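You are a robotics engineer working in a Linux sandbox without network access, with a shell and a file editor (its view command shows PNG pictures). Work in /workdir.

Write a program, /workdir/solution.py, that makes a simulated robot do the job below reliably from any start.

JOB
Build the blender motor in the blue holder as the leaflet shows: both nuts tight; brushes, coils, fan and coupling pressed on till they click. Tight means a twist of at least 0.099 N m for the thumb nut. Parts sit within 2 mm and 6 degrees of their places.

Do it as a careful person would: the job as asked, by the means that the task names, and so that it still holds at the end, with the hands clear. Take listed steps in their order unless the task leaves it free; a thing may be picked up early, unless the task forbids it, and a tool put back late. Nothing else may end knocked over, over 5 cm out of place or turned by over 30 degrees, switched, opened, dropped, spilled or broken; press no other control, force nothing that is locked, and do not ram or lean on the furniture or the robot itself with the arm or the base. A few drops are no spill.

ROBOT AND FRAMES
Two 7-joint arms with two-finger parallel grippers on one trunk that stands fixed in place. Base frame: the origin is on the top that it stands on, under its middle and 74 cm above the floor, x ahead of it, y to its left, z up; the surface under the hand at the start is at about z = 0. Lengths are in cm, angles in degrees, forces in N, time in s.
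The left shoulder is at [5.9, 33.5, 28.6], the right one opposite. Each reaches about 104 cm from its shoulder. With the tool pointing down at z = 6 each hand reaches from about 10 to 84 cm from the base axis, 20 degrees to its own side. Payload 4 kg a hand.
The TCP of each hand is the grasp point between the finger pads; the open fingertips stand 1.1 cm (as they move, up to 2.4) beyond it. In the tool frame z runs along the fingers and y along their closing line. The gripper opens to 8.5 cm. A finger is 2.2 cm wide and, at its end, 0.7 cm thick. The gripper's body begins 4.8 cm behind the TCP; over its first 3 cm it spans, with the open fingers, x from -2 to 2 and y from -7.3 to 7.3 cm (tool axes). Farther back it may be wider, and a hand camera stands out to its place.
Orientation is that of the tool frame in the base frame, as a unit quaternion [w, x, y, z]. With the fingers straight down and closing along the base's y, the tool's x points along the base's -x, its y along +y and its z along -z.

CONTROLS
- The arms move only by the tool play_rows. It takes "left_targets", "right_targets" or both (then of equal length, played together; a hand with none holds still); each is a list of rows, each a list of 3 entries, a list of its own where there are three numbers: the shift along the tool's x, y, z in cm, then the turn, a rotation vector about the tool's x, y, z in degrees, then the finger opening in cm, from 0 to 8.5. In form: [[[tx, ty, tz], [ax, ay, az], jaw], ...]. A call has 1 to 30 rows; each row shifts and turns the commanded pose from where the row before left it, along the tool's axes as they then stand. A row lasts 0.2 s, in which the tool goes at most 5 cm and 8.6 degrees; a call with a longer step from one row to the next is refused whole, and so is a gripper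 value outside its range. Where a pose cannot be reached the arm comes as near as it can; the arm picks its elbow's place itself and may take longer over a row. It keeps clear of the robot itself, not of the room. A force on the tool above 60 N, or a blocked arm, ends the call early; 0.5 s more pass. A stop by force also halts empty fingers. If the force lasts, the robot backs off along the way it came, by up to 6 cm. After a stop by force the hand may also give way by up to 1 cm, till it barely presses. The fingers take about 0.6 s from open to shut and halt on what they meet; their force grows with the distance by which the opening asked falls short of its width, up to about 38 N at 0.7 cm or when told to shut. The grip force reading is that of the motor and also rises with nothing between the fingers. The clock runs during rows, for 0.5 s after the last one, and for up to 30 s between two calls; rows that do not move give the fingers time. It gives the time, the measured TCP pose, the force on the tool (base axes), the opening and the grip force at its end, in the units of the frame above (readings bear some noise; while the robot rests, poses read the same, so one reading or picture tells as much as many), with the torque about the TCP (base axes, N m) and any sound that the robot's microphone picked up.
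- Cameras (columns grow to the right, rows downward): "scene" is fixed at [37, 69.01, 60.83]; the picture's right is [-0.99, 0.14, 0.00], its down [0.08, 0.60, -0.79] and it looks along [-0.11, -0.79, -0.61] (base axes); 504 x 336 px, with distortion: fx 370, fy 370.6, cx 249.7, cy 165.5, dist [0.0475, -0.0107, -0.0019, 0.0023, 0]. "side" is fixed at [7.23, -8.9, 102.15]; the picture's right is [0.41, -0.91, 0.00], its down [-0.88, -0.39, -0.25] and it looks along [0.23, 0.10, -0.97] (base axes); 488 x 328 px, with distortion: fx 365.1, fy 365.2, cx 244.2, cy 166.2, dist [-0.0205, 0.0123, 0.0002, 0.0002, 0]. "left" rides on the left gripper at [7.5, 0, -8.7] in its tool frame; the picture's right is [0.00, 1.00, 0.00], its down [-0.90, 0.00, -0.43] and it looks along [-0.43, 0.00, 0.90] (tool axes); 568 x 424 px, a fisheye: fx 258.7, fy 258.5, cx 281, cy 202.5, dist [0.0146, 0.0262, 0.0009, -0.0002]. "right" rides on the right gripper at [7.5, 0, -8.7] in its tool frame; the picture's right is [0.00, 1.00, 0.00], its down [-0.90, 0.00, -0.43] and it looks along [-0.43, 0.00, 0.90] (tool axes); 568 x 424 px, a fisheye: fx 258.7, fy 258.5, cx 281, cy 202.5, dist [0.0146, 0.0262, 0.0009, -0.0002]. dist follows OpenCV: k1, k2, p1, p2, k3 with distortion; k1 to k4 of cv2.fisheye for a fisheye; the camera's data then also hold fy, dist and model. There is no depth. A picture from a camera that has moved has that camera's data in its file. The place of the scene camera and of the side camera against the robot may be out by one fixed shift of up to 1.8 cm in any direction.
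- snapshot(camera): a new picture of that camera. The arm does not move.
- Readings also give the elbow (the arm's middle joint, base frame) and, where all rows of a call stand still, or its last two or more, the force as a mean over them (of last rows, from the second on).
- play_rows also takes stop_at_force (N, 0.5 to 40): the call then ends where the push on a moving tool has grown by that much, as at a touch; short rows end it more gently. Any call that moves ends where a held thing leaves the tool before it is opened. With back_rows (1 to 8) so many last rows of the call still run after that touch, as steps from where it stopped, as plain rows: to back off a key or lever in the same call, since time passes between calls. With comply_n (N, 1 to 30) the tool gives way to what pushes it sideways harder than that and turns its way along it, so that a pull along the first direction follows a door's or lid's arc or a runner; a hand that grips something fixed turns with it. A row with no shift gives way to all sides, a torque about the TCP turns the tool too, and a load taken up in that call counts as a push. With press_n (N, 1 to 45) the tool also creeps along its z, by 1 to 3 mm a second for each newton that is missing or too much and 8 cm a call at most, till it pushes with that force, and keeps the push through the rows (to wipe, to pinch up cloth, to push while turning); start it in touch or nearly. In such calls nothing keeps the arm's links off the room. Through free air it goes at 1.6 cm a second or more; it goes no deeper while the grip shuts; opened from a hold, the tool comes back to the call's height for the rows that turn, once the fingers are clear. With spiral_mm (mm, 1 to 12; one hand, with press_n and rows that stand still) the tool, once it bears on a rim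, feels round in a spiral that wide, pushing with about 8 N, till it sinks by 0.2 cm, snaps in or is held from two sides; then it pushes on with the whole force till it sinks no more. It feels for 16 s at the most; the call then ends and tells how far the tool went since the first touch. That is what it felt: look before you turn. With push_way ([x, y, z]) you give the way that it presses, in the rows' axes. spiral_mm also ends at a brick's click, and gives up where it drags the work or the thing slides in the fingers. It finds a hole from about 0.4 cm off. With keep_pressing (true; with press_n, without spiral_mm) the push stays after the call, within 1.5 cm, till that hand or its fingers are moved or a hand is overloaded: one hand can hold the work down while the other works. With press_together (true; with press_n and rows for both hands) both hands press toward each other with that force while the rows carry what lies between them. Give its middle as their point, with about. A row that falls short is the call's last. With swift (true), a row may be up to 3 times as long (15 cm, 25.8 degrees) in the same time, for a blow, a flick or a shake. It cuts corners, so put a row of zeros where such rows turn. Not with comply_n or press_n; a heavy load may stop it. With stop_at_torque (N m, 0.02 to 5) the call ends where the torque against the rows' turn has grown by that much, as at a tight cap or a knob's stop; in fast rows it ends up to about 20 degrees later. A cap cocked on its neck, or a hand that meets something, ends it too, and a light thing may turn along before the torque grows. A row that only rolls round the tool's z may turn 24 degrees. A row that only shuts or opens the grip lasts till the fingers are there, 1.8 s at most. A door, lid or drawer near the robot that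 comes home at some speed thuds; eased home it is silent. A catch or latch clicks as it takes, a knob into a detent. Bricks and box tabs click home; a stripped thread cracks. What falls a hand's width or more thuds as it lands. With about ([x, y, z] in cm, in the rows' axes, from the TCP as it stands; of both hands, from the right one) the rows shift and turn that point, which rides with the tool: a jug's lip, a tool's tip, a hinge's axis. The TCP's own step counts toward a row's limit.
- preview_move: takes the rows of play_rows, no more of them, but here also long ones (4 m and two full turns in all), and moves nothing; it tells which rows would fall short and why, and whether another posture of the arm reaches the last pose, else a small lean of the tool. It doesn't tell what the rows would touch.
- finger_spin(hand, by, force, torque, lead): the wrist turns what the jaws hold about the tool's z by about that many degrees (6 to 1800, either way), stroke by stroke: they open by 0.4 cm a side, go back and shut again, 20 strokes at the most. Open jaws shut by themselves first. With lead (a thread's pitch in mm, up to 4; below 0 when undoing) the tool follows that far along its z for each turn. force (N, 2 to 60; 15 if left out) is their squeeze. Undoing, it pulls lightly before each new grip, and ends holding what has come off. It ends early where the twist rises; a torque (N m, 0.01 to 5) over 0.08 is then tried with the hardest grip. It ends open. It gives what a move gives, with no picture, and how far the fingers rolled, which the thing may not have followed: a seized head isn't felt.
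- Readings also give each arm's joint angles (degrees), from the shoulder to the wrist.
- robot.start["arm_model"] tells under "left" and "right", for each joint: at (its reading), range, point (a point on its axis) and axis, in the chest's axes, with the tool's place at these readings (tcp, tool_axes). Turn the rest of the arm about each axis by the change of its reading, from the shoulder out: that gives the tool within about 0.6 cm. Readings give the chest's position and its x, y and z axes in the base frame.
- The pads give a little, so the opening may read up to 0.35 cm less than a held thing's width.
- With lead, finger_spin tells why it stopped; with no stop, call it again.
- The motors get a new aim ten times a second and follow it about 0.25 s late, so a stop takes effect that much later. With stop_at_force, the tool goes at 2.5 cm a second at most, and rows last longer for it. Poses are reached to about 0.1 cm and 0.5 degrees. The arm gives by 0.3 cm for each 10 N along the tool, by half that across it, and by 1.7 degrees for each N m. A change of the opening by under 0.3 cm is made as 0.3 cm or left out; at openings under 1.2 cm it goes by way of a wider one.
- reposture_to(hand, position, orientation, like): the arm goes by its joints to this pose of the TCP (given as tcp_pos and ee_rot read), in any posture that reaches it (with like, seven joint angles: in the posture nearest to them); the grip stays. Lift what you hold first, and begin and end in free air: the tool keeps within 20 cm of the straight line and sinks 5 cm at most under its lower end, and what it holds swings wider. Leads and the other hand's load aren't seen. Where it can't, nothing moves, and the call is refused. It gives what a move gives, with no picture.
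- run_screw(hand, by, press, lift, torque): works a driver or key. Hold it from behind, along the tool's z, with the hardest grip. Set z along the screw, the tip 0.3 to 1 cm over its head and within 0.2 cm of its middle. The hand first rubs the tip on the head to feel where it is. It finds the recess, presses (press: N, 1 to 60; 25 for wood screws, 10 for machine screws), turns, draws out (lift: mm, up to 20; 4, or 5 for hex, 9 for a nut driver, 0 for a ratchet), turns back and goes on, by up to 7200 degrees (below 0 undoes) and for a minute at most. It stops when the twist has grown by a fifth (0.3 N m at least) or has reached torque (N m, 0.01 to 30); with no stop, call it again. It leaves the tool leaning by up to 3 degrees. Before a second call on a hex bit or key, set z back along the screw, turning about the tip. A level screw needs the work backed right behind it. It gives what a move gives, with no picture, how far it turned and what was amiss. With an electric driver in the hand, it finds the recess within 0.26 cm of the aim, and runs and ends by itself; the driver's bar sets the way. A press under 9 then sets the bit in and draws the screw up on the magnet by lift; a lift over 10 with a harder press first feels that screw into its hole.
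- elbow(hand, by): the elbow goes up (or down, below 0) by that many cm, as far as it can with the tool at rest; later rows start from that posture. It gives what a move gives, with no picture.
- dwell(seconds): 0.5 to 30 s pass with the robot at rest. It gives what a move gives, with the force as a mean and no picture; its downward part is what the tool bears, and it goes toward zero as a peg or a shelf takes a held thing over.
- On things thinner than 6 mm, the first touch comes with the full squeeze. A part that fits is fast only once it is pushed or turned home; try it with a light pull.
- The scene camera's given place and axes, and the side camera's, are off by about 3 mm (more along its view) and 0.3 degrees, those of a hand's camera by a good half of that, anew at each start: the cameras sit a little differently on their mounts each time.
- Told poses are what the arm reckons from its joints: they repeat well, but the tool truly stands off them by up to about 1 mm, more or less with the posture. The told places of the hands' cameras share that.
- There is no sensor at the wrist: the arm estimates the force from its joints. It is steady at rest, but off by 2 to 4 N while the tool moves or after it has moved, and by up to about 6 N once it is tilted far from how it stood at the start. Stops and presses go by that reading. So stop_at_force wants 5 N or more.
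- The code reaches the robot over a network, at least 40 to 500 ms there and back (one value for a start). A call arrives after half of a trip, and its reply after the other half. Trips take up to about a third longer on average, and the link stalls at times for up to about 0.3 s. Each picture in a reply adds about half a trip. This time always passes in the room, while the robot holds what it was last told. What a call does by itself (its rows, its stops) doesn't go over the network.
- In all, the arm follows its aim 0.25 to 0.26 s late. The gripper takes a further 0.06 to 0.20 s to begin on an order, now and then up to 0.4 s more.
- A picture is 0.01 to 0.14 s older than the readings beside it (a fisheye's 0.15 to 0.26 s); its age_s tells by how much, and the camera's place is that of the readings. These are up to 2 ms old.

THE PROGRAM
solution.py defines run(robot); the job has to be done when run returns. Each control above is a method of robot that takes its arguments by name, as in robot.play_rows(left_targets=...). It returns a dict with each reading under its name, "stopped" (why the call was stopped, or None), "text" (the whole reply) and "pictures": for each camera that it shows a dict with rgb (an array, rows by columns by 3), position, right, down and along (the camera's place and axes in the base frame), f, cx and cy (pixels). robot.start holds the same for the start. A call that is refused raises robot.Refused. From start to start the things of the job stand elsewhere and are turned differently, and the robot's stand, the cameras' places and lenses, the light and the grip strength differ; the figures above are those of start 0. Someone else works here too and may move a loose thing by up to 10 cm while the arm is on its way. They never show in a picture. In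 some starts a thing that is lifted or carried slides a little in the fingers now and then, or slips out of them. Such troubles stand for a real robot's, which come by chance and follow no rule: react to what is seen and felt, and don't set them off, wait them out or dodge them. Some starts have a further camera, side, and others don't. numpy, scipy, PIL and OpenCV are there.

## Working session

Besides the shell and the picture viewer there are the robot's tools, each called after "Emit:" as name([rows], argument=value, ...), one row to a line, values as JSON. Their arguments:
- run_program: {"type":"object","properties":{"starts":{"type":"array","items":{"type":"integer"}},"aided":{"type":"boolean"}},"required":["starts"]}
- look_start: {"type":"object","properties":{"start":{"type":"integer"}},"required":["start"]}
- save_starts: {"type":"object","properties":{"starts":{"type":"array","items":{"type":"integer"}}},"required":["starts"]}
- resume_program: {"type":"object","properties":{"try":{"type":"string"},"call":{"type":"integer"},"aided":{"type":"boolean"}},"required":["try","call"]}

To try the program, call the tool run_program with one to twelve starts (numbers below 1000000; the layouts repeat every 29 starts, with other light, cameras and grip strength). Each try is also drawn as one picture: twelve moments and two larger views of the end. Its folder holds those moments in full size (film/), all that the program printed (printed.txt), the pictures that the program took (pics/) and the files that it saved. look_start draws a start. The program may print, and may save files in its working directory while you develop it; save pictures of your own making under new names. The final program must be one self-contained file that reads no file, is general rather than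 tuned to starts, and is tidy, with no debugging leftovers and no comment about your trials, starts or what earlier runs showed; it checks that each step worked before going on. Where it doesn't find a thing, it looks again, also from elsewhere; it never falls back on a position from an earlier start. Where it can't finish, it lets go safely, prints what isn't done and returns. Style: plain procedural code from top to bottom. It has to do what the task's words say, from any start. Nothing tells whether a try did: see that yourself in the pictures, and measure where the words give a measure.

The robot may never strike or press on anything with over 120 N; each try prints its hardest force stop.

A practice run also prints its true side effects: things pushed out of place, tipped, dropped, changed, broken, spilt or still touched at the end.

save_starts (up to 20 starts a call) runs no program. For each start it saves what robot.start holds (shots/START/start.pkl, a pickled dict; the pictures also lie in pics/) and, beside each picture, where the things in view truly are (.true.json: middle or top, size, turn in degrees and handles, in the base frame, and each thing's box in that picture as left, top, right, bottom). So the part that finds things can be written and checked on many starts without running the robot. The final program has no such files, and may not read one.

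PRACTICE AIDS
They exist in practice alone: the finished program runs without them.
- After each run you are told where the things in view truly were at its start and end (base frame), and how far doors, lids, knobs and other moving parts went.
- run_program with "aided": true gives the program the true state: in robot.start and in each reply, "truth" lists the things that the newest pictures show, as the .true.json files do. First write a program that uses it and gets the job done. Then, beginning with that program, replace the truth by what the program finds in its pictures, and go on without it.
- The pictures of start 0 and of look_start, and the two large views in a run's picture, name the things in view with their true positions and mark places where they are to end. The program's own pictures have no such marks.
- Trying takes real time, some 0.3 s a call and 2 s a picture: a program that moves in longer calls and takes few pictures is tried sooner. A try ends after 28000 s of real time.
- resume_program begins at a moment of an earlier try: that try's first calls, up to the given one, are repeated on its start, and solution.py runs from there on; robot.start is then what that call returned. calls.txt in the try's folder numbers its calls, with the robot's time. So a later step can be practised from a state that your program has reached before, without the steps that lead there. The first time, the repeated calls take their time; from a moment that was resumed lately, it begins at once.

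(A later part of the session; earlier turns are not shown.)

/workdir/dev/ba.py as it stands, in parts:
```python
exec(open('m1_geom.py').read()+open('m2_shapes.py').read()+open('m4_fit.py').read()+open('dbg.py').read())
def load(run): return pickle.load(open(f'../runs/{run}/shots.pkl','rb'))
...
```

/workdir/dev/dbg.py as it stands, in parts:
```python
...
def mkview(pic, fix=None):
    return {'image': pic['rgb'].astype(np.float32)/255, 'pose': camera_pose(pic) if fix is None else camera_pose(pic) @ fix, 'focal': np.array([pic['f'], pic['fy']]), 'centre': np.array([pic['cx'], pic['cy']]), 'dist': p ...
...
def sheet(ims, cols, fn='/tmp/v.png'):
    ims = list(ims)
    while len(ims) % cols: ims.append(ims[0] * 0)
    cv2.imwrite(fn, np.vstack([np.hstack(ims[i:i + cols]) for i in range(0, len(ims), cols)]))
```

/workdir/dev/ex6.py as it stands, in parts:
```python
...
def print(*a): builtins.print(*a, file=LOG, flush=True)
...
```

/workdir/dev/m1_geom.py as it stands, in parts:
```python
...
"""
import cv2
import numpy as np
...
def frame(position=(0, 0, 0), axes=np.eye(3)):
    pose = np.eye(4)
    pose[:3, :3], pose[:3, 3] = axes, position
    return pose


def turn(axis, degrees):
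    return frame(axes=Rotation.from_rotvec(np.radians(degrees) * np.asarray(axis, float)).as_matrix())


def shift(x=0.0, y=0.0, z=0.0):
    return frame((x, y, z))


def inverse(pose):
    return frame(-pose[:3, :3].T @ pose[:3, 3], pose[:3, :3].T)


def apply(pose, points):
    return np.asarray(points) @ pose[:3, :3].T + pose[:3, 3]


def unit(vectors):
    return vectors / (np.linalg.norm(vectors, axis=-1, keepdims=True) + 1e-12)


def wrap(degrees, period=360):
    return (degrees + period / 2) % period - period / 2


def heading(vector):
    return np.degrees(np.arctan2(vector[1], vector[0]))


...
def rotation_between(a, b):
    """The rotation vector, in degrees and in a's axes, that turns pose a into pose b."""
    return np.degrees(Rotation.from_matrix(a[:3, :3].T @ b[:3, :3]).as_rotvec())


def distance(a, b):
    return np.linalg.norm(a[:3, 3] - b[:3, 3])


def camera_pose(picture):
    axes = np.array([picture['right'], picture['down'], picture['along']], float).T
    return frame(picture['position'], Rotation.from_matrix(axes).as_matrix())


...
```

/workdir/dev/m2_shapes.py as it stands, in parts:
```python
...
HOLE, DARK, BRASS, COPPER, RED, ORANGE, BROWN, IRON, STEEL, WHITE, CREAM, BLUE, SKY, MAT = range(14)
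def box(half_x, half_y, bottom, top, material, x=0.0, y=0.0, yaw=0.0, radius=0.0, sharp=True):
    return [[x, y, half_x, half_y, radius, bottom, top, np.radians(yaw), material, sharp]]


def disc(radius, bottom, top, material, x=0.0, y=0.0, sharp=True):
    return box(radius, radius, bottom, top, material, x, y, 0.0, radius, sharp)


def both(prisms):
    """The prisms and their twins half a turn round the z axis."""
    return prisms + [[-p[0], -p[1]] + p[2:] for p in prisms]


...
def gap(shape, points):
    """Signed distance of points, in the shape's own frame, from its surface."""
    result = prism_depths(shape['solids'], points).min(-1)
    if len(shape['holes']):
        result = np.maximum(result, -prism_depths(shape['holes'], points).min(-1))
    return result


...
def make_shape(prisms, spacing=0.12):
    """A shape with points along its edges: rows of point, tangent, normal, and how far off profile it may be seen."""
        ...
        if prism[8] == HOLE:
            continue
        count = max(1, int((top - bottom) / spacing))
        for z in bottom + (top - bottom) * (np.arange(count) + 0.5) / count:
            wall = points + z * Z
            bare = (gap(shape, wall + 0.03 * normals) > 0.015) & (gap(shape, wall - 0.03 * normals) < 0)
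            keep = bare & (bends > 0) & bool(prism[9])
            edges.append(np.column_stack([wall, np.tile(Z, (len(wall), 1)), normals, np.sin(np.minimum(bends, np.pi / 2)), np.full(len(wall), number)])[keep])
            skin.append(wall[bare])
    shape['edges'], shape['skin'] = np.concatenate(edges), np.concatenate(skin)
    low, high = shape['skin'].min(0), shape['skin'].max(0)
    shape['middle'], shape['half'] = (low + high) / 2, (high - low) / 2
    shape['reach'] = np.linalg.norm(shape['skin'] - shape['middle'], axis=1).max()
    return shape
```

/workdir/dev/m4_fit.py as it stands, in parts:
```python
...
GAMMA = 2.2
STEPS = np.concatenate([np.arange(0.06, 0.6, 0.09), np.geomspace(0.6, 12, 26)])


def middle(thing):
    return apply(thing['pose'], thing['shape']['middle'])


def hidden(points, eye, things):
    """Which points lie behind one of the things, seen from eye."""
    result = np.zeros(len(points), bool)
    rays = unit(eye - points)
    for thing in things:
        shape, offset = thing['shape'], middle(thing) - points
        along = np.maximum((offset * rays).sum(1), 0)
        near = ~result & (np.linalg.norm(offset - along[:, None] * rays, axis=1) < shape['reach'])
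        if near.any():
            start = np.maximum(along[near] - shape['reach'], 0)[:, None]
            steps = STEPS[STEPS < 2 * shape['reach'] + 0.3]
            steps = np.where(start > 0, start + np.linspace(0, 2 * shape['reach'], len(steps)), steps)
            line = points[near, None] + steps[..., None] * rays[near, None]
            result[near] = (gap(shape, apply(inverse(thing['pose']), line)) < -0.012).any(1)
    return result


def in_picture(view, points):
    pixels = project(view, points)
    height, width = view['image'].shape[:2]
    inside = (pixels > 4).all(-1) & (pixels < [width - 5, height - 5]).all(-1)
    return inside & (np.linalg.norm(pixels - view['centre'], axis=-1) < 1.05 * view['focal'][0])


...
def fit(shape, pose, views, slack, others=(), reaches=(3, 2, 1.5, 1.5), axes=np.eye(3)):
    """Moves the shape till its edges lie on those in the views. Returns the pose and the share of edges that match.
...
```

View /tmp/v.png

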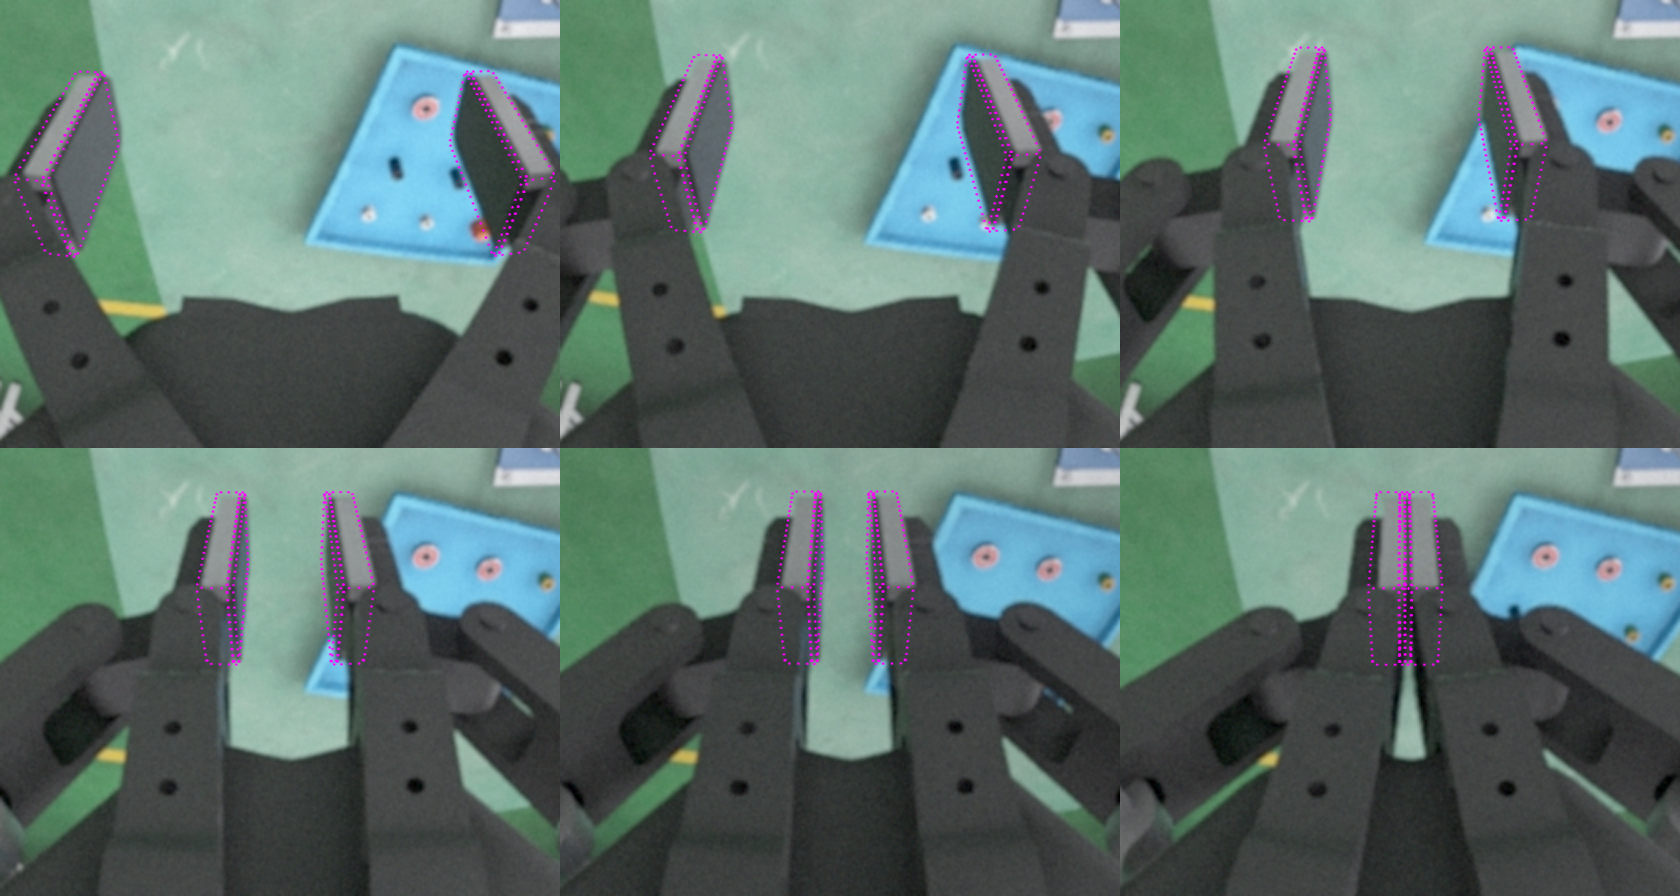

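```bash
cd /workdir/dev; python3 - <<'E'
import pickle,numpy as np
for s in (0,1,3,7,11,20):
    d=pickle.load(open(f'../shots/{s}/start.pkl','rb'))
    print(s,d['chest position'],np.round(d['chest axes'],3).tolist(),d['arm_model']['left'] if s==0 else '')
print(d.keys())
E
cat > m3_parts.py <<'E'
STUD = 2.24         # the studs stand this far either side of the motor's axis, along its x
SLOT = 1.85         # the brushes' slots, along its y
SOCKET = 2.15       # the coils' holes, along its y


def bore(radius, x=0.0, y=0.0, bottom=-1.0):
    return disc(radius, bottom, 20, HOLE, x, y)


def tray(material):
    return box(11.45, 10.88, 0, 1.7, material) + box(10.92, 10.35, 0.4, 9, HOLE)


SHAPES = {
    'holder': make_shape(box(6.06, 3.72, 0, 0.79, STEEL) + box(4.55, 3.75, 0, 1.2, BLUE, radius=0.3)
                         + disc(2.37, 1.1, 1.32, STEEL) + both(disc(0.65, 1.1, 1.32, STEEL, STUD))
                         + disc(1.38, 1.2, 2.0, STEEL, sharp=False) + disc(1.09, 1.4, 9, HOLE, sharp=False)
                         + both(disc(0.24, 1.2, 9.2, IRON, STUD) + disc(0.25, 9.19, 9.85, WHITE, STUD)), 0.15),
    'stand': make_shape(box(10.44, 2.2, 0, 1.9, CREAM, radius=0.25) + bore(0.43, bottom=0.7)
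                        + sum((box(0.28, 0.43, 1.2, 9, HOLE, -x) + bore(0.27, x, bottom=1.2) for x in (4.77, 8.75)), []), 0.2),
    'blue tray': make_shape(tray(SKY), 0.4),
    'white tray': make_shape(tray(WHITE), 0.4),
    'bearing': make_shape(disc(1.05, 0, 0.75, STEEL) + disc(0.9, 0, 0.75, RED) + disc(0.6, 0, 0.75, STEEL) + bore(0.43)),
    'long spacer': make_shape(disc(0.57, 0, 2.0, DARK) + bore(0.28)),
    'short spacer': make_shape(disc(0.56, 0, 1.0, WHITE) + bore(0.28)),
    'stator': make_shape(disc(2.8, 0.6, 3.4, IRON) + both(box(3, 1, -1, 9, HOLE, y=3.31) + bore(0.28, STUD)) + bore(1.51)
                         + both(box(1.15, 0.35, 0, 4.2, COPPER, y=1.92, radius=0.2, sharp=False))),
    'rotor': make_shape(disc(0.4, 0, 9.85, STEEL) + disc(0.29, 9, 12, STEEL) + disc(1.2, 1.6, 5.9, COPPER, sharp=False)
                        + disc(1.43, 2.4, 5.12, IRON) + disc(0.79, 5.9, 7.68, BRASS)),
    'plate': make_shape(disc(2.85, 0, 0.4, BROWN) + bore(0.97) + both(bore(0.28, STUD) + box(0.28, 0.43, -1, 9, HOLE, y=SLOT))),
    'brush': make_shape(box(0.25, 0.4, 0, 0.5, DARK) + box(0.6, 0.85, 0.4, 0.7, DARK) + box(0.3, 0.85, 0.85, 1.45, DARK, sharp=False)
                        + box(0.58, 0.78, 0.7, 1.6, BRASS)),
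    'bridge': make_shape(both(disc(0.64, 0, 1.9, STEEL, STUD)) + box(STUD, 0.64, 1.4, 1.9, STEEL) + box(0.8, 2.8, 1.4, 1.9, STEEL)
                         + disc(1.6, 1.4, 1.9, STEEL) + disc(1.38, 1.4, 2.3, STEEL, sharp=False) + disc(1.09, 1.7, 9, HOLE, sharp=False)
                         + bore(0.48) + both(bore(0.28, STUD) + bore(0.27, y=SOCKET))),
    'nut': make_shape(disc(0.45, 0, 0.4, BRASS, sharp=False) + disc(0.66, 0.3, 1.4, BRASS) + bore(0.25)),
    'coil': make_shape(disc(0.25, 0, 0.5, DARK) + disc(0.6, 0.4, 0.7, DARK) + disc(0.6, 1.8, 2.1, DARK) + disc(0.57, 0.7, 1.8, COPPER)),
    'fan': make_shape(disc(2.2, 0, 0.1, DARK) + disc(0.68, 0, 1.0, DARK) + bore(0.32)
                      + sum((box(2.2, 0.05, 0, 0.98, DARK, yaw=yaw) for yaw in range(0, 180, 30)), [])),
    'coupling': make_shape(disc(1.0, 0, 1.05, ORANGE) + disc(0.5, 0, 1.83, ORANGE) + disc(0.32, -1, 1.0, HOLE)
                           + sum((box(0.89, 0.11, 0, 1.83, ORANGE, yaw=yaw) for yaw in range(0, 180, 60)), [])),
}

# The gripper is drawn in the plane in which its fingers move: the shape's x, y, z are the tool's y, z, x.
GRIPPER_AXES = frame(axes=np.array([Y, Z, X]).T)


def fingertips(opening):
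    """How far the fingertips stand beyond the TCP."""
    return np.sqrt(5.705 ** 2 - (opening / 2 - 0.5) ** 2) - 3.3


def link(a, b, half_width, half_depth):
    (x, y), span = np.add(a, b) / 2, np.subtract(b, a)
    return box(np.hypot(*span) / 2 + half_width, half_width, -half_depth, half_depth, DARK, x, y, heading(span), half_width, False)


@lru_cache(None)
def gripper(opening):
    """The shape of the hand at an opening; only the pads are sharp."""
    face, tip = opening / 2, fingertips(opening)
    bend = np.arcsin((face - 0.5) / 5.705)
    elbow = np.array([3.06, -8.4]) + 3.2 * np.array([np.cos(0.6 - bend), np.sin(0.6 - bend)])
    prisms = []
    for side in np.array([[1, 1], [-1, 1]]):
        inner, outer = side * [face + 0.85, tip - 4.45], side * [face + 2.56, tip - 5.1]
        prisms += box(0.06, 1.85, -1.1, 1.1, DARK, side[0] * (face + 0.06), tip - 1.85)
        prisms += box(0.29, 1.85, -1.1, 1.1, WHITE, side[0] * (face + 0.41), tip - 1.85)
        prisms += box(0.32, 2.0, -0.72, 0.72, DARK, side[0] * (face + 1.0), tip - 2.6, sharp=False)
        prisms += link(inner, outer, 0.65, 1.4) + link(side * [1.27, -7.75], inner, 0.62, 1.95) + link(outer, side * elbow, 0.65, 1.4)
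    for half, front, back, low, high in ((3.6, -4.8, -8, -1.6, 1.6), (6.6, -6.5, -9.8, -2, 2), (3.9, -7.8, -14, -3.8, 3.8),
                                         (2.0, -8.3, -12.3, -6.1, 10.1), (4.6, -13.8, -18.5, -4.6, 8.4)):
        prisms += box(half, (front - back) / 2, low, high, DARK, y=(front + back) / 2, radius=0.5, sharp=False)
    return make_shape(prisms, 0.3)


E
sed -i 's/^import cv2$/from functools import lru_cache\n\nimport cv2/' m1_geom.py
sed -i "s/open('m2_shapes.py').read()+/open('m2_shapes.py').read()+open('m3_parts.py').read()+/" ba.py
cat > b5.py <<'E'
import time; t=time.time()
exec(open('ba.py').read())
print(time.time()-t,{k:(len(s['edges']),len(s['skin'])) for k,s in SHAPES.items()})
t=time.time(); g=gripper(2.0); print(time.time()-t,len(g['skin']))
sh=load('009_start11'); M=np.load('mount11.npy')
ims=[]
for i in (0,2,4):
    v=mkview(sh[i][1],M); T=frame(*sh[i][2])@GRIPPER_AXES; w=sh[i][4]
    im=sh[i][1]['rgb'][200:424,:,::-1].copy(); im=(255*(im/255)**0.7).astype(np.uint8)
    uv=np.stack(np.meshgrid(np.arange(0,568,2.),np.arange(200,424,2.)),-1).reshape(-1,2)
    n=cv2.fisheye.undistortPoints(uv[:,None],np.array([[v['focal'][0],0,v['centre'][0]],[0,v['focal'][1],v['centre'][1]],[0,0,1]]),np.array(v['dist']))[:,0]
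    P=apply(v['pose'],unit(np.c_[n,np.ones(len(n))])*17)
    h=hidden(P,v['pose'][:3,3],[dict(shape=gripper(w),pose=T)]).reshape(112,284)
    h=cv2.resize(h.astype(np.uint8),(568,224),interpolation=0); e=h-cv2.erode(h,np.ones((3,3)))
    im[e>0]=(255,0,255); ims.append(im)
sheet(ims,3)
E
python3 b5.py
```

```text
0 [-0.02, -0.0, 28.57] [[1.0, 0.0, 0.0], [0.0, 1.0, 0.0], [0.0, 0.0, 1.0]] {'at': [-14.65, 28.28, -44.56, 87.47, 20.37, 72.7, 147.41], 'range': [[-175.0, 175.0], [-126.0, 126.0], [-175.0, 175.0], [2.0, 145.0], [-175.0, 175.0], [-117.0, 117.0], [-175.0, 175.0]], 'point': [[6.0, 33.0, -12.83], [5.86, 33.52, 0.0], [15.35, 36.66, 18.53], [24.72, 38.64, 37.27], [41.22, 27.38, 31.26], [49.72, 21.92, 28.1], [49.69, 21.91, 11.35]], 'axis': [[0.0, 0.0, -1.0], [-0.253, 0.9675, 0.0], [0.4584, 0.1199, 0.8806], [0.4176, 0.8457, -0.3324], [0.804, -0.5143, -0.2984], [0.5388, 0.8425, -0.0003], [-0.0012, 0.0004, -1.0]], 'slides': [False, False, False, False, False, False, False], 'tcp': [49.68, 21.92, -2.85], 'tool_axes': [[-1.0, 0.0001, 0.0012], [0.0001, 1.0, 0.0004], [-0.0012, 0.0004, -1.0]]}
1 [0.0, 0.01, 28.6] [[1.0, 0.0, 0.0], [0.0, 1.0, 0.0], [0.0, 0.0, 1.0]] 
3 [0.01, -0.01, 28.58] [[1.0, -0.0, 0.0], [0.0, 1.0, 0.0], [0.0, 0.0, 1.0]] 
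7 [-0.03, 0.01, 28.57] [[1.0, 0.0, 0.0], [0.0, 1.0, 0.0], [0.0, 0.0, 1.0]] 
11 [-0.01, 0.02, 28.58] [[1.0, -0.0, 0.0], [0.0, 1.0, 0.0], [0.0, 0.0, 1.0]] 
20 [0.0, -0.0, 28.58] [[1.0, 0.0, 0.0], [0.0, 1.0, 0.0], [0.0, 0.0, 1.0]] 
dict_keys(['stopped', 'text', 'clock', 'left_tcp_pos', 'left_ee_rot', 'left_ft_force', 'left_ft_torque', 'left_gripper_width', 'left_finger_force', 'left_joint angles', 'left_elbow', 'right_tcp_pos', 'right_ee_rot', 'right_ft_force', 'right_ft_torque', 'right_gripper_width', 'right_finger_force', 'right_joint angles', 'right_elbow', 'chest position', 'chest axes', 'pictures', 'arm_model'])
0.472381591796875 {'holder': (3820, 5848), 'stand': (856, 3052), 'blue tray': (682, 1586), 'white tray': (682, 1586), 'bearing': (608, 464), 'long spacer': (552, 552), 'short spacer': (328, 328), 'stator': (2644, 4256), 'rotor': (3616, 4416), 'plate': (1036, 1036), 'brush': (264, 750), 'bridge': (1616, 2376), 'nut': (400, 472), 'coil': (628, 572), 'fan': (1128, 3408), 'coupling': (748, 1036)}
0.04405951499938965 11604
```

View /tmp/v.png

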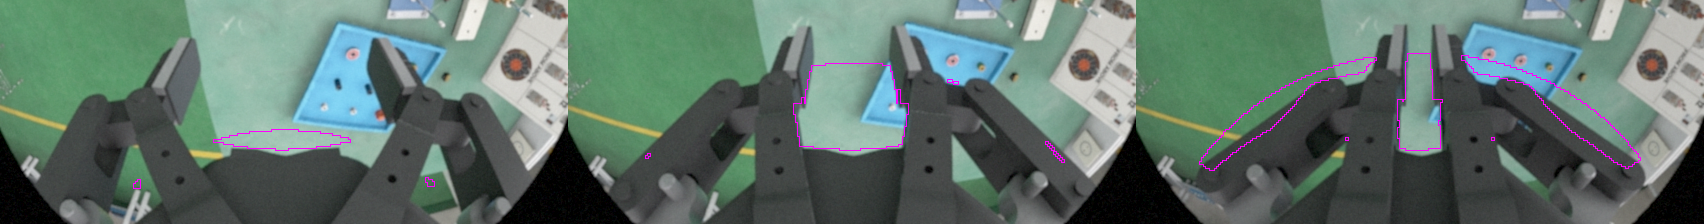

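```bash
cd /workdir/dev; python3 - <<'E'
s=open('m4_fit.py').read()
a=s.index("def hidden("); b=s.index("def in_picture")
s=s[:a]+'''def hidden(points, eye, things):
    """Which points lie behind one of the things, seen from eye."""
    result = np.zeros(len(points), bool)
    rays, lengths = unit(eye - points), np.linalg.norm(eye - points, axis=1)
    for thing in things:
        shape, offset, to_local = thing['shape'], middle(thing) - points, inverse(thing['pose'])
        along = np.maximum((offset * rays).sum(1), 0)
        index = np.flatnonzero(~result & (np.linalg.norm(offset - along[:, None] * rays, axis=1) < shape['reach']))
        gone, end = np.maximum(along - shape['reach'], 0.06), np.minimum(along + shape['reach'], lengths - 3)
        while len(index):
            room = gap(shape, apply(to_local, points[index] + gone[index, None] * rays[index]))
            result[index] = room < -0.012
            gone[index] += np.maximum(room, np.minimum(0.06 + 0.15 * gone[index], 0.25))
            index = index[~result[index] & (gone[index] < end[index])]
    return result


'''+s[b:]
s=s.replace("STEPS = np.concatenate([np.arange(0.06, 0.6, 0.09), np.geomspace(0.6, 12, 26)])\n","")
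open('m4_fit.py','w').write(s)
E
sed -i 's/sheet(ims,3)/sheet([cv2.resize(i,None,fx=1.4,fy=1.4) for i in ims[::2]],2)/; s/\*17)/*30)/' b5.py; time python3 b5.py >/dev/null
```

```text
real	0m0.834s
user	0m0.968s
sys	0m0.072s
```

View /tmp/v.png

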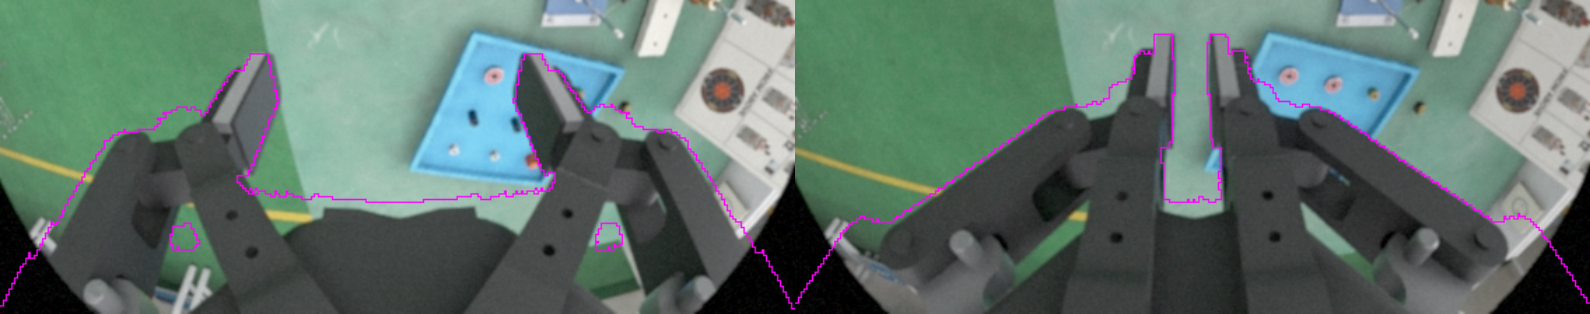

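```bash
cd /workdir/dev; python3 - <<'E'
import cv2,numpy as np
rows=[]
for s in (4,1,3):
    a=[cv2.resize(cv2.imread(f'../shots/{s}/pics/000_{c}.png'),(500,340)) for c in ('scene','side','right')]
    rows.append(np.hstack(a))
cv2.imwrite('/tmp/v.png',np.vstack(rows))
E
```

```text
(no output)
```

View /tmp/v.png

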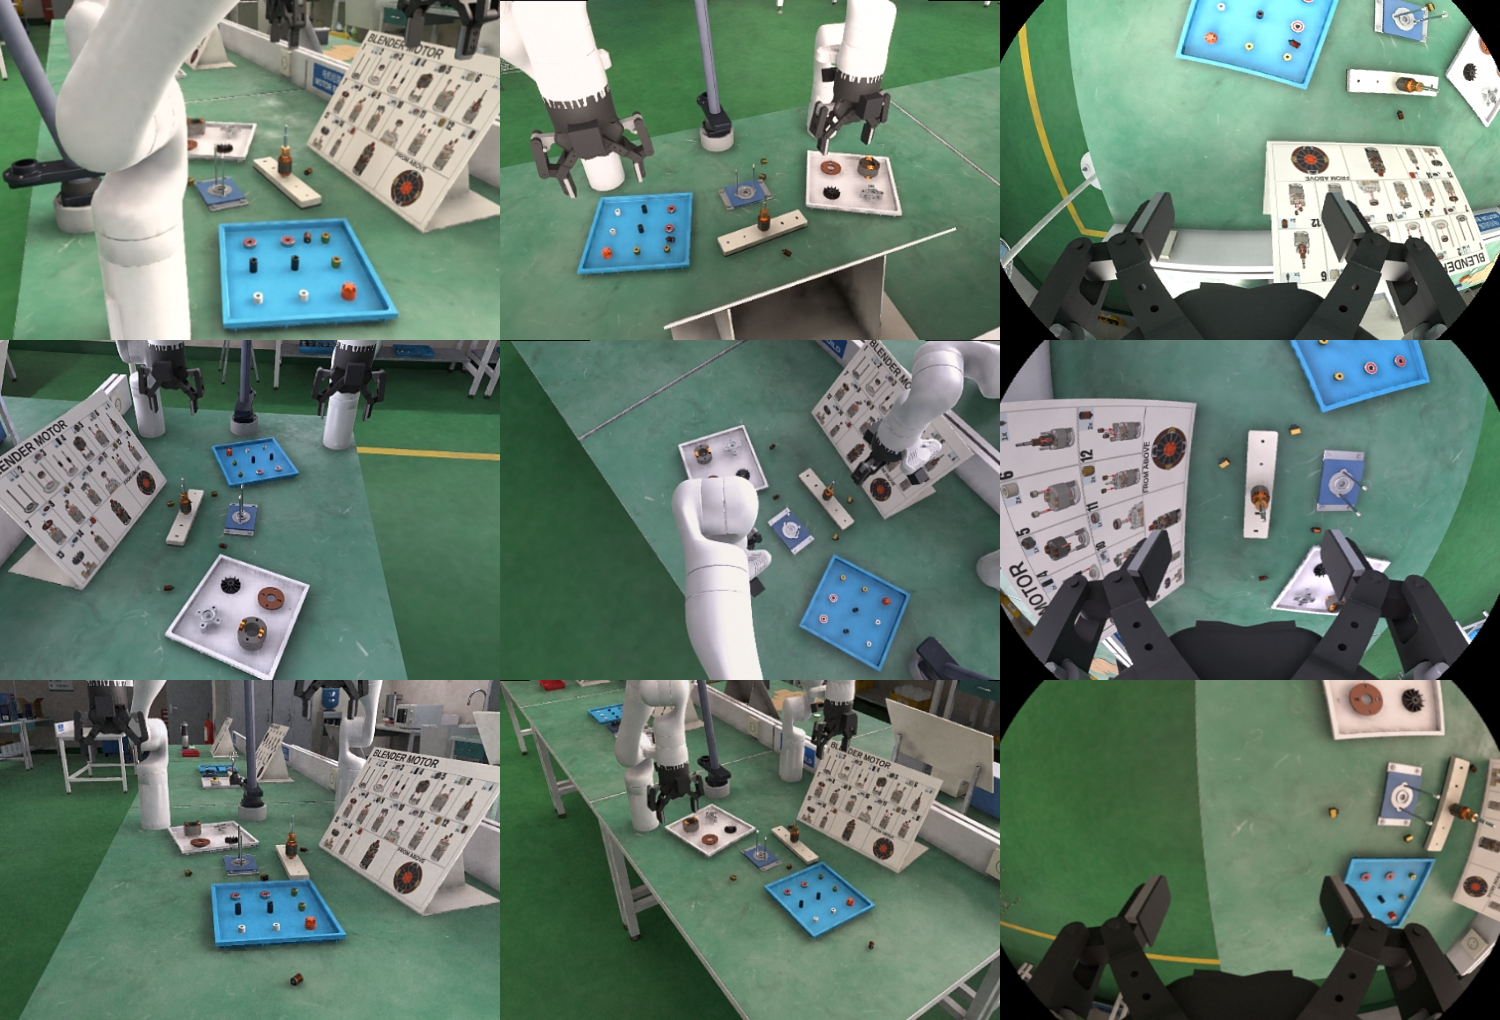

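```bash
cd /workdir/dev; python3 - <<'E'
s=open('m2_shapes.py').read()
s=s.replace("            skin.append(wall[bare])\n","            skin.append(wall[bare & (bends > 0)])\n")
open('m2_shapes.py','w').write(s)
s=open('m3_parts.py').read()
s=s.replace("""    'bearing': make""","""    'leaflet': make_shape(box(22, 15.5, -0.4, 0, CREAM), 0.8),
    'trunk': make_shape(disc(4.8, 0, 4.2, WHITE) + disc(3.0, 4, 12, DARK) + box(9.8, 2.6, 7.4, 10.1, DARK, -1.2, radius=2)
                        + box(6, 2, 10, 45, DARK, -4, radius=2) + both(disc(5.2, 0, 34, WHITE, y=33)), 0.8),
    'bearing': make""")
s=s.replace("both(disc(5.2, 0, 34, WHITE, y=33))","disc(5.2, 0, 34, WHITE, 6, 33) + disc(5.2, 0, 34, WHITE, 6, -33)")
open('m3_parts.py','w').write(s)
E
cat > m5_arm.py <<'E'
# ---------------------------------------------------------------- the arms' geometry

HANDS = ('left', 'right')
SIDE = {'left': 1, 'right': -1}
SIGNS = {'left': np.array([-1, 1, 1, 1, 1, 1, 1]), 'right': np.array([1, 1, -1, 1, -1, 1, -1])}
LOWEST, HIGHEST = np.array([-175, -126, -175, 2, -175, -117, -175]), np.array([175, 126, 175, 145, 175, 117, 175])
UPPER_ARM, FOREARM, HAND = 42.08, 31.44, 30.95
SWIVELS = np.arange(-65, 66, 10)
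DOWN = turn(Y, 180)

# What the program knows: the robot, its last reading, the things on the bench, and for each hand the pose and
# opening last asked for, its camera's correction and what it holds.
world = {}


class Trouble(Exception):
    """A step did not work."""


def shoulder(hand):
    return np.array([6, 33 * SIDE[hand], 28.58])


def euler_zyz(axes):
    return np.degrees([np.arctan2(axes[:, 1, 2], axes[:, 0, 2]), np.arccos(np.clip(axes[:, 2, 2], -1, 1)),
                       np.arctan2(axes[:, 2, 1], -axes[:, 2, 0])]).T


def postures(hand, pose):
    """Joint angles that reach the pose: for each swivel of the elbow, and both ways of the shoulder and the wrist."""
    to_wrist = pose[:3, 3] - HAND * pose[:3, 2] - shoulder(hand)
    span, line = np.linalg.norm(to_wrist), unit(to_wrist)
    if not 25.3 < span < 72.6:
        return None
    up, swivels = unit(Z - line[2] * line), np.radians(SWIVELS)[:, None]
    along = (span ** 2 + UPPER_ARM ** 2 - FOREARM ** 2) / (2 * span)
    elbows = along * line + np.sqrt(UPPER_ARM ** 2 - along ** 2) * (np.cos(swivels) * up + np.sin(swivels) * np.cross(line, up))
    upper, fore = unit(elbows), unit(to_wrist - elbows)
    hinge = unit(np.cross(upper, fore))
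    first = euler_zyz(np.stack([np.cross(hinge, upper), hinge, upper], 2))
    last = euler_zyz(np.stack([np.cross(hinge, fore), hinge, fore], 1) @ pose[:3, :3] * [-1, -1, 1])
    bend = np.degrees(np.arccos((upper * fore).sum(1)))[:, None]
    ways = [[three, three * [1, -1, 1] + [180, 0, 180]] for three in (first, last)]
    return wrap(np.vstack([np.hstack([a, bend, b]) for a in ways[0] for b in ways[1]]) * SIGNS[hand])


def best_posture(hand, poses):
    """The strain of the easiest posture that passes through all the poses, and its joint angles at each of them."""
    options = [postures(hand, pose) for pose in poses]
    if any(option is None for option in options):
        return np.inf, None
    options = np.array(options)
    margin = np.minimum(options - LOWEST, HIGHEST - options)
    strain = ((np.maximum(30 - margin, 0) / 20) ** 2).sum(2) + ((options[..., [0, 2, 4, 6]] / [170, 170, 140, 300]) ** 2).sum(2)
    strain = strain.max(0) + (np.tile(SWIVELS, 4) / 50) ** 2
    strain[(margin.min((0, 2)) < 3) | (np.abs(np.diff(options, axis=0)) > 60).any((0, 2))] = np.inf
    return strain.min(), options[:, strain.argmin()]


def arm_at(hand, joints):
    """The elbow, the wrist and the tool's pose at these joint angles."""
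    joints = joints * SIGNS[hand]
    upper = Rotation.from_euler('ZYZ', joints[:3], degrees=True).as_matrix()
    fore = upper @ turn(Y, joints[3])[:3, :3]
    axes = fore @ Rotation.from_euler('ZYZ', joints[4:], degrees=True).as_matrix() * [-1, -1, 1]
    elbow = shoulder(hand) + UPPER_ARM * upper[:, 2]
    wrist = elbow + FOREARM * fore[:, 2]
    return elbow, wrist, frame(wrist + HAND * axes[:, 2], axes)


# ---------------------------------------------------------------- keeping clear

def new_thing(kind, pose):
    return {'kind': kind, 'shape': SHAPES[kind], 'pose': pose}


def hand_at(pose, opening):
    return {'shape': gripper(round(opening, 1)), 'pose': pose @ GRIPPER_AXES}


def standing(*but):
    """The things that are not in a hand."""
    left_out = list(but) + list(world['held'].values())
    return [thing for thing in world['things'] if not any(thing is other for other in left_out)]


def clearance(body, things, enough=1.5):
    """How far a body is from the bench and the things, as far as that is under enough."""
    least = min(enough, apply(body['pose'], body['shape']['skin'])[:, 2].min())
    for thing in things:
        if gap(body['shape'], apply(inverse(body['pose']), middle(thing))) < thing['shape']['reach'] + least:
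            for one, other in ((body, thing), (thing, body)):
                points = apply(inverse(other['pose']) @ one['pose'], one['shape']['skin'])
                points = points[(np.abs(points - other['shape']['middle']) < other['shape']['half'] + max(least, 0)).all(1)]
                least = gap(other['shape'], points).min(initial=least)
        if least < 0:
            break
    return least


def arm_clearance(hand, joints):
    """How far the forearm and the wrist are from the bench and from what stands on it."""
    elbow, wrist, pose = arm_at(hand, joints)
    points = np.concatenate([np.linspace(elbow, wrist, 8), np.linspace(wrist, apply(pose, -18 * Z), 4)])
    gaps = [gap(thing['shape'], apply(inverse(thing['pose']), points)).min() for thing in standing() if thing['kind'] in ('leaflet', 'trunk')]
    return min(gaps + [points[:, 2].min() - 3]) - 5


def carried_clearance(hand, pose, enough):
    """The clearance of the hand and its load at a pose."""
    least, load = clearance(hand_at(pose, opening(hand)), standing(), enough), world['held'][hand]
    return least if load is None else clearance({'shape': load['shape'], 'pose': pose @ load['in hand']}, standing(), least)


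# ---------------------------------------------------------------- moving

def tool(hand):
    reading = world['reading']
    return frame(reading[hand + '_tcp_pos'], Rotation.from_quat(np.roll(reading[hand + '_ee_rot'], -1)).as_matrix())


def opening(hand):
    return min(max(world['reading'][hand + '_gripper_width'], 0.0), 8.5)


def act(control, **arguments):
    reply = world['reading'] = getattr(world['robot'], control)(**arguments)
    for hand, load in world['held'].items():
        if load is not None:
            load['pose'] = tool(hand) @ load['in hand']
    log_act(control, arguments, reply)  #dbg
    return reply


def play(hand, steps, **options):
    """Plays rows of shift and turn with the opening last asked for."""
    rows = [[list(map(float, move)), list(map(float, spin)), float(world['jaw'][hand])] for move, spin in steps]
    return act('play_rows', **{hand + '_targets': rows}, **options)


def still(count):
    return [((0, 0, 0), (0, 0, 0))] * count


def set_jaw(hand, width):
    world['jaw'][hand] = min(width, 8.5)
    play(hand, still(2))


def glide(hand, goal, step=2.5, **options):
    """Moves the tool to goal in a straight line. Returns whether it got there without a stop."""
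    start = world['aim'][hand]
    way, spin = goal[:3, 3] - start[:3, 3], rotation_between(start, goal)
    count = int(max(np.linalg.norm(way) / step, np.linalg.norm(spin) / 7)) + 1
    steps = [(way @ (start @ turn(spin, k / count))[:3, :3] / count, spin / count) for k in range(count)] + still(1)
    for first in range(0, len(steps), 30):
        if play(hand, steps[first:first + 30], **options)['stopped']:
            share = np.clip((tool(hand)[:3, 3] - start[:3, 3]) @ way / (way @ way + 1e-9), 0, 1)
            goal = frame(share * way) @ start @ turn(spin, share)
            break
    astray = distance(tool(hand), goal) > 0.5 or np.linalg.norm(rotation_between(tool(hand), goal)) > 3
    world['aim'][hand] = tool(hand) if astray else goal
    return not (astray or world['reading']['stopped'])


def reposture(hand, joints, goal):
    quaternion = np.roll(Rotation.from_matrix(goal[:3, :3]).as_quat(), 1)
    try:
        reply = act('reposture_to', hand=hand, position=goal[:3, 3].tolist(), orientation=quaternion.tolist(), like=joints.tolist())
    except world['robot'].Refused as refusal:
        log('refused', refusal)  #dbg
        return False
    arrived = not reply['stopped'] and distance(tool(hand), goal) < 0.5
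    world['aim'][hand] = goal if arrived else tool(hand)
    return arrived


def raised(hand, pose, height):
    """The pose lifted to a height, and drawn toward the middle of the arm's range if it is out of reach there."""
    lifted = shift(z=max(height - pose[2, 3], 0)) @ pose
    outward = (lifted[:3, 3] - HAND * lifted[:3, 2] - shoulder(hand)) * [1, 1, 0]
    inward = unit(outward) * (1 if np.linalg.norm(outward) < 35 else -1)
    options = [frame(inward * amount) @ lifted for amount in range(0, 30, 2)]
    return min(options, key=lambda option: min(best_posture(hand, [option])[0], 99) + 0.3 * distance(option, lifted))


def line_is_clear(hand, start, goal):
    way, count = goal[:3, 3] - start[:3, 3], int(distance(start, goal) / 2.5) + 1
    return all(carried_clearance(hand, frame(way * k / count) @ start, 0.1) > 0 for k in range(1, count + 1))


def swing_is_clear(hand, start, goal):
    """Whether the arm can go straight from one set of joint angles to another with room to spare."""
    lowest = min(arm_at(hand, joints)[2][2, 3] for joints in (start, goal)) - 4
    for joints in np.linspace(start, goal, int(np.abs(goal - start).max() / 5) + 3):
        pose = arm_at(hand, joints)[2]
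        if pose[2, 3] < lowest or arm_clearance(hand, joints) < 1 or carried_clearance(hand, pose, 2.5) < 2:
            return False
    return True


def travel(hand, poses):
    """Takes the tool over everything to the first pose, in a posture that also suits the others."""
    other = HANDS[hand == 'left']
    if distance(tool(other), parking(other)) > 3 and distance(poses[0], parking(hand)) > 3:
        travel(other, [parking(other)])
    for height in (0, 20, 28, 36, 44, 50):
        here, there = raised(hand, world['aim'][hand], height), raised(hand, poses[0], height)
        strain, joints = best_posture(hand, [there] + poses)
        if strain == np.inf:
            strain, joints = best_posture(hand, [there])
        now, nearby = np.array(world['reading'][hand + '_joint angles']), postures(hand, here)
        if nearby is not None and height:
            now = nearby[np.abs(nearby - now).max(1).argmin()]
        if strain == np.inf or not line_is_clear(hand, there, poses[0]) or not (height == 50 or swing_is_clear(hand, now, joints[0])):
            continue
        if distance(here, world['aim'][hand]) > 0.1:
            glide(hand, here, 4.0)
        if reposture(hand, joints[0], there) and (distance(there, poses[0]) < 0.1 or glide(hand, poses[0], 4.0)):
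            return
    raise Trouble('the %s hand found no way' % hand)


def parking(hand):
    return shift(12, 66 * SIDE[hand], 42) @ turn(Z, 80 * SIDE[hand]) @ DOWN


# ---------------------------------------------------------------- looking

def look(hand):
    """A view from the hand's camera."""
    picture = world['robot'].snapshot(camera=hand)['pictures'][hand]
    view = {'image': picture['rgb'].astype(np.float32) / 255, 'pose': camera_pose(picture) @ world['mount'][hand],
            'focal': np.array([picture['f'], picture['fy']]), 'centre': np.array([picture['cx'], picture['cy']]),
            'dist': picture['dist'], 'tool': tool(hand), 'hand': [hand_at(tool(hand), opening(hand))]}
    log_view(hand, view)  #dbg
    return view


def calibrate(hand):
    """Finds from the finger pads in its pictures how far the camera sits off its told place."""
    shifts = []
    for width in (8.4, 3.0):
        set_jaw(hand, width)
        play(hand, still(2))
        view = look(hand)
        pads = view['hand'].pop()
        pose, quality = fit(pads['shape'], pads['pose'], [view], [0.15] * 3 + [0.001] * 3, reaches=(6, 4, 3, 2, 1.5))
        shifts.append((pads['pose'] - pose)[:3, 3] @ view['pose'][:3, :3])
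        log('calibrate', hand, width, shifts[-1], quality)  #dbg
    world['mount'][hand] = frame(np.mean(shifts, 0))


E
cat > d_log.py <<'E'
import pickle, time, builtins
np.set_printoptions(precision=2, suppress=True, linewidth=200)
LOG = open('log.txt', 'w')
VIEWS = []
def log(*a): builtins.print(*[round(float(x), 3) if isinstance(x, (float, np.floating)) else x for x in a], file=LOG, flush=True)
CALLS = [0]
def log_act(control, arguments, reply):
    CALLS[0] += 1
    hand = arguments.get('hand') or ('left' if 'left_targets' in arguments else 'right')
    extra = {k: (np.round(v, 2).tolist() if isinstance(v, (list, float)) else v) for k, v in arguments.items() if not k.endswith('_targets') and k not in ('hand', 'position', 'orientation', 'like')}
    rows = arguments.get(hand + '_targets', [])
    notes = [l for l in reply['text'].split('\n') if l and not any(l.startswith(k) for k in ('clock', 'left_', 'right_', 'chest'))]
    log('   .', CALLS[0], 't%.0f' % reply['clock'], control[:4], hand[0], len(rows), extra or '', np.array(reply[hand + '_tcp_pos']), 'F', np.round(reply[hand + '_ft_force'], 0), 'w', reply[hand + '_gripper_width'], reply[hand + '_finger_force'],
        np.round(reply[hand + '_joint angles']).astype(int) if control == 'reposture_to' else '', reply['stopped'] or '', ' | '.join(notes))
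def log_view(hand, view):
    CALLS[0] += 1
    view['id'] = len(VIEWS)
    VIEWS.append(view['id'])
    v = {k: view[k] for k in ('pose', 'focal', 'centre', 'dist', 'tool', 'id')}
    v['rgb'] = (view['image'] * 255).round().astype(np.uint8); v['opening'] = opening(hand); v['side'] = hand
    v['things'] = [(t['kind'], t['pose']) for t in world['things']]
    with open('views.pkl', 'ab') as f: pickle.dump(v, f)
    log('   . view', view['id'], hand)
def things_from_truth(T):
    names = {'wound stator': 'stator', 'wound rotor': 'rotor', 'brush plate': 'plate', 'bridge bracket': 'bridge', 'shaft bearing': 'bearing', 'long spacer': 'long spacer', 'short spacer': 'short spacer', 'thumb nut': 'nut', 'carbon brush': 'brush', 'choke coil': 'coil'}
    out = []
    for t in T:
        k = names[t['name']]
        pose = frame(t['centre']) @ turn(Z, t['yaw']) @ turn(Y, t['tilt']) @ frame(-SHAPES[k]['middle'])
        if t['tilt'] == 0: pose[2, 3] = t['foot_top_z'][0]
        out.append(new_thing(k, pose))
    return out


E
cat > e1.py <<'E'
def run(robot):
    world.update(robot=robot, reading=robot.start, held=dict.fromkeys(HANDS), jaw=dict.fromkeys(HANDS, 8.5), mount={h: np.eye(4) for h in HANDS})
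    world['aim'] = {h: tool(h) for h in HANDS}
    world['things'] = [new_thing('trunk', frame())]
    for h in HANDS:
        glide(h, raised(h, tool(h), 42))
    for h in HANDS:
        travel(h, [parking(h)])
        calibrate(h)
E
cat > mk.sh <<'E'
#!/bin/bash
# usage: mk.sh extra files...
cd /workdir/dev; cat m1_geom.py m2_shapes.py m3_parts.py m4_fit.py m5_arm.py $(ls m[6-9]_*.py 2>/dev/null) d_log.py "$@" > ../solution.py; python3 -m py_compile ../solution.py
E
chmod +x mk.sh; ./mk.sh e1.py
```

```text
(no output)
```

Emit:
run_program(starts=[11], aided=true)

```text
start 11: the program ran to its end; ended at 29 s after 16 calls; force stops 0; side effects: none; picture: runs/010_start11/film.png
truly, at the start (base frame, cm): wound stator middle [19.0, -8.7, 2.5], turned -1.0 degrees; wound rotor middle [49.7, 7.9, 6.7], turned -2.0 degrees; brush plate middle [29.0, -8.8, 1.3], turned -1.0 degrees; bridge bracket middle [19.1, 0.8, 1.6], turned -1.0 degrees; shaft bearing middle [62.3, -13.7, 0.8], turned -16.0 degrees; long spacer middle [68.6, -15.5, 1.4], turned -16.0 degrees; short spacer middle [74.8, -17.3, 0.9], turned -16.0 degrees; shaft bearing middle [64.0, -7.7, 0.8], turned -16.0 degrees; long spacer middle [70.3, -9.5, 1.4], turned -16.0 degrees; short spacer middle [76.5, -11.3, 0.9], turned -16.0 degrees; thumb nut middle [65.8, -1.7, 1.1], turned -16.0 degrees; carbon brush middle [28.1, 25.1, 0.6], turned 63.0 degrees; choke coil middle [26.2, 5.2, 1.4], turned -105.0 degrees; thumb nut middle [72.0, -3.5, 1.1], turned -16.0 degrees; carbon brush middle [69.8, 7.4, 0.6], turned -95.0 degrees; choke coil middle [52.3, 1.5, 0.6], turned -1.0 degrees
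truly, at the end (base frame, cm): wound stator middle [19.0, -8.7, 2.5], turned -1.0 degrees; wound rotor middle [49.7, 7.9, 6.7], turned -2.0 degrees; brush plate middle [29.0, -8.8, 1.3], turned -1.0 degrees; bridge bracket middle [19.1, 0.8, 1.6], turned -1.0 degrees; shaft bearing middle [62.3, -13.7, 0.8], turned -16.0 degrees; long spacer middle [68.6, -15.5, 1.4], turned -16.0 degrees; short spacer middle [74.8, -17.3, 0.9], turned -16.0 degrees; shaft bearing middle [64.0, -7.7, 0.8], turned -16.0 degrees; long spacer middle [70.3, -9.5, 1.4], turned -16.0 degrees; short spacer middle [76.5, -11.3, 0.9], turned -16.0 degrees; thumb nut middle [65.8, -1.7, 1.1], turned -16.0 degrees; carbon brush middle [28.1, 25.1, 0.6], turned 63.0 degrees; choke coil middle [26.2, 5.2, 1.4], turned -105.0 degrees; thumb nut middle [72.0, -3.5, 1.1], turned -16.0 degrees; carbon brush middle [69.8, 7.4, 0.6], turned -95.0 degrees; choke coil middle [52.3, 1.5, 0.6], turned -1.0 degrees
```

```bash
cd /workdir; cut -c1-330 runs/010_start11/log.txt; tail -5 runs/010_start11/calls.txt | cut -c1-200
```

```text
   . 1 t2 play l 6  [45.02  9.45 42.01] F [0. 0. 0.] w 8.52 0.2   left joints allow a turn about the tool's z of: [40.0, -340.0]
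   . 2 t4 play r 6  [ 45.   -30.46  42.02] F [ 0.  1. -1.] w 8.52 0.1   right joints allow a turn about the tool's z of: [350.0, -40.0]
   . 3 t9 repo l 0  [12.01 66.01 41.97] F [-1.  2.  1.] w 8.52 0.1 [ 30 -24  78  84  23 100 152]  
   . 4 t10 play l 2  [12.02 66.01 41.97] F [-0.  1.  1.] w 8.52 0.0   left joints allow a turn about the tool's z of: [50.0, -350.0]
   . 5 t12 play l 2  [12.01 66.01 41.97] F [-0.  1.  1.] w 8.52 0.0   left joints allow a turn about the tool's z of: [50.0, -350.0]
   . view 0 left
calibrate left 8.4 [ 0.13  0.01 -0.32] 0.525
   . 7 t14 play l 2  [12.01 66.01 41.96] F [0. 1. 1.] w 3.04 0.0   left joints allow a turn about the tool's z of: [50.0, -350.0]
   . 8 t14 play l 2  [12.02 66.01 41.96] F [-0.  1.  1.] w 3.04 0.0   left joints allow a turn about the tool's z of: [50.0, -350.0]
   . view 1 left
calibrate left 3.0 [ 0.12  0.06 -0.04] 0.597
   . 10 t23 repo r 0  [ 12.03 -65.99  42.  ] F [0. 1. 0.] w 8.52 0.1 [ 30 -23  79  84  23 100 152]  
   . 11 t24 play r 2  [ 12.04 -65.98  42.02] F [0. 1. 0.] w 8.52 0.0   right joints allow a turn about the tool's z of: [350.0, -50.0]
   . 12 t25 play r 2  [ 12.04 -65.99  42.01] F [0. 1. 0.] w 8.52 0.0   right joints allow a turn about the tool's z of: [350.0, -50.0]
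   . view 2 right
calibrate right 8.4 [-0.08  0.07  0.02] 0.414
   . 14 t27 play r 2  [ 12.04 -65.99  42.01] F [0. 0. 0.] w 3.0 0.0   right joints allow a turn about the tool's z of: [350.0, -50.0]
   . 15 t28 play r 2  [ 12.04 -65.98  42.01] F [0. 1. 0.] w 3.0 0.0   right joints allow a turn about the tool's z of: [350.0, -50.0]
   . view 3 right
calibrate right 3.0 [-0.06  0.15  0.03] 0.519
12 25.3 s play_rows
13 25.5 s snapshot
14 27.3 s play_rows
15 28.4 s play_rows
16 28.5 s snapshot
```

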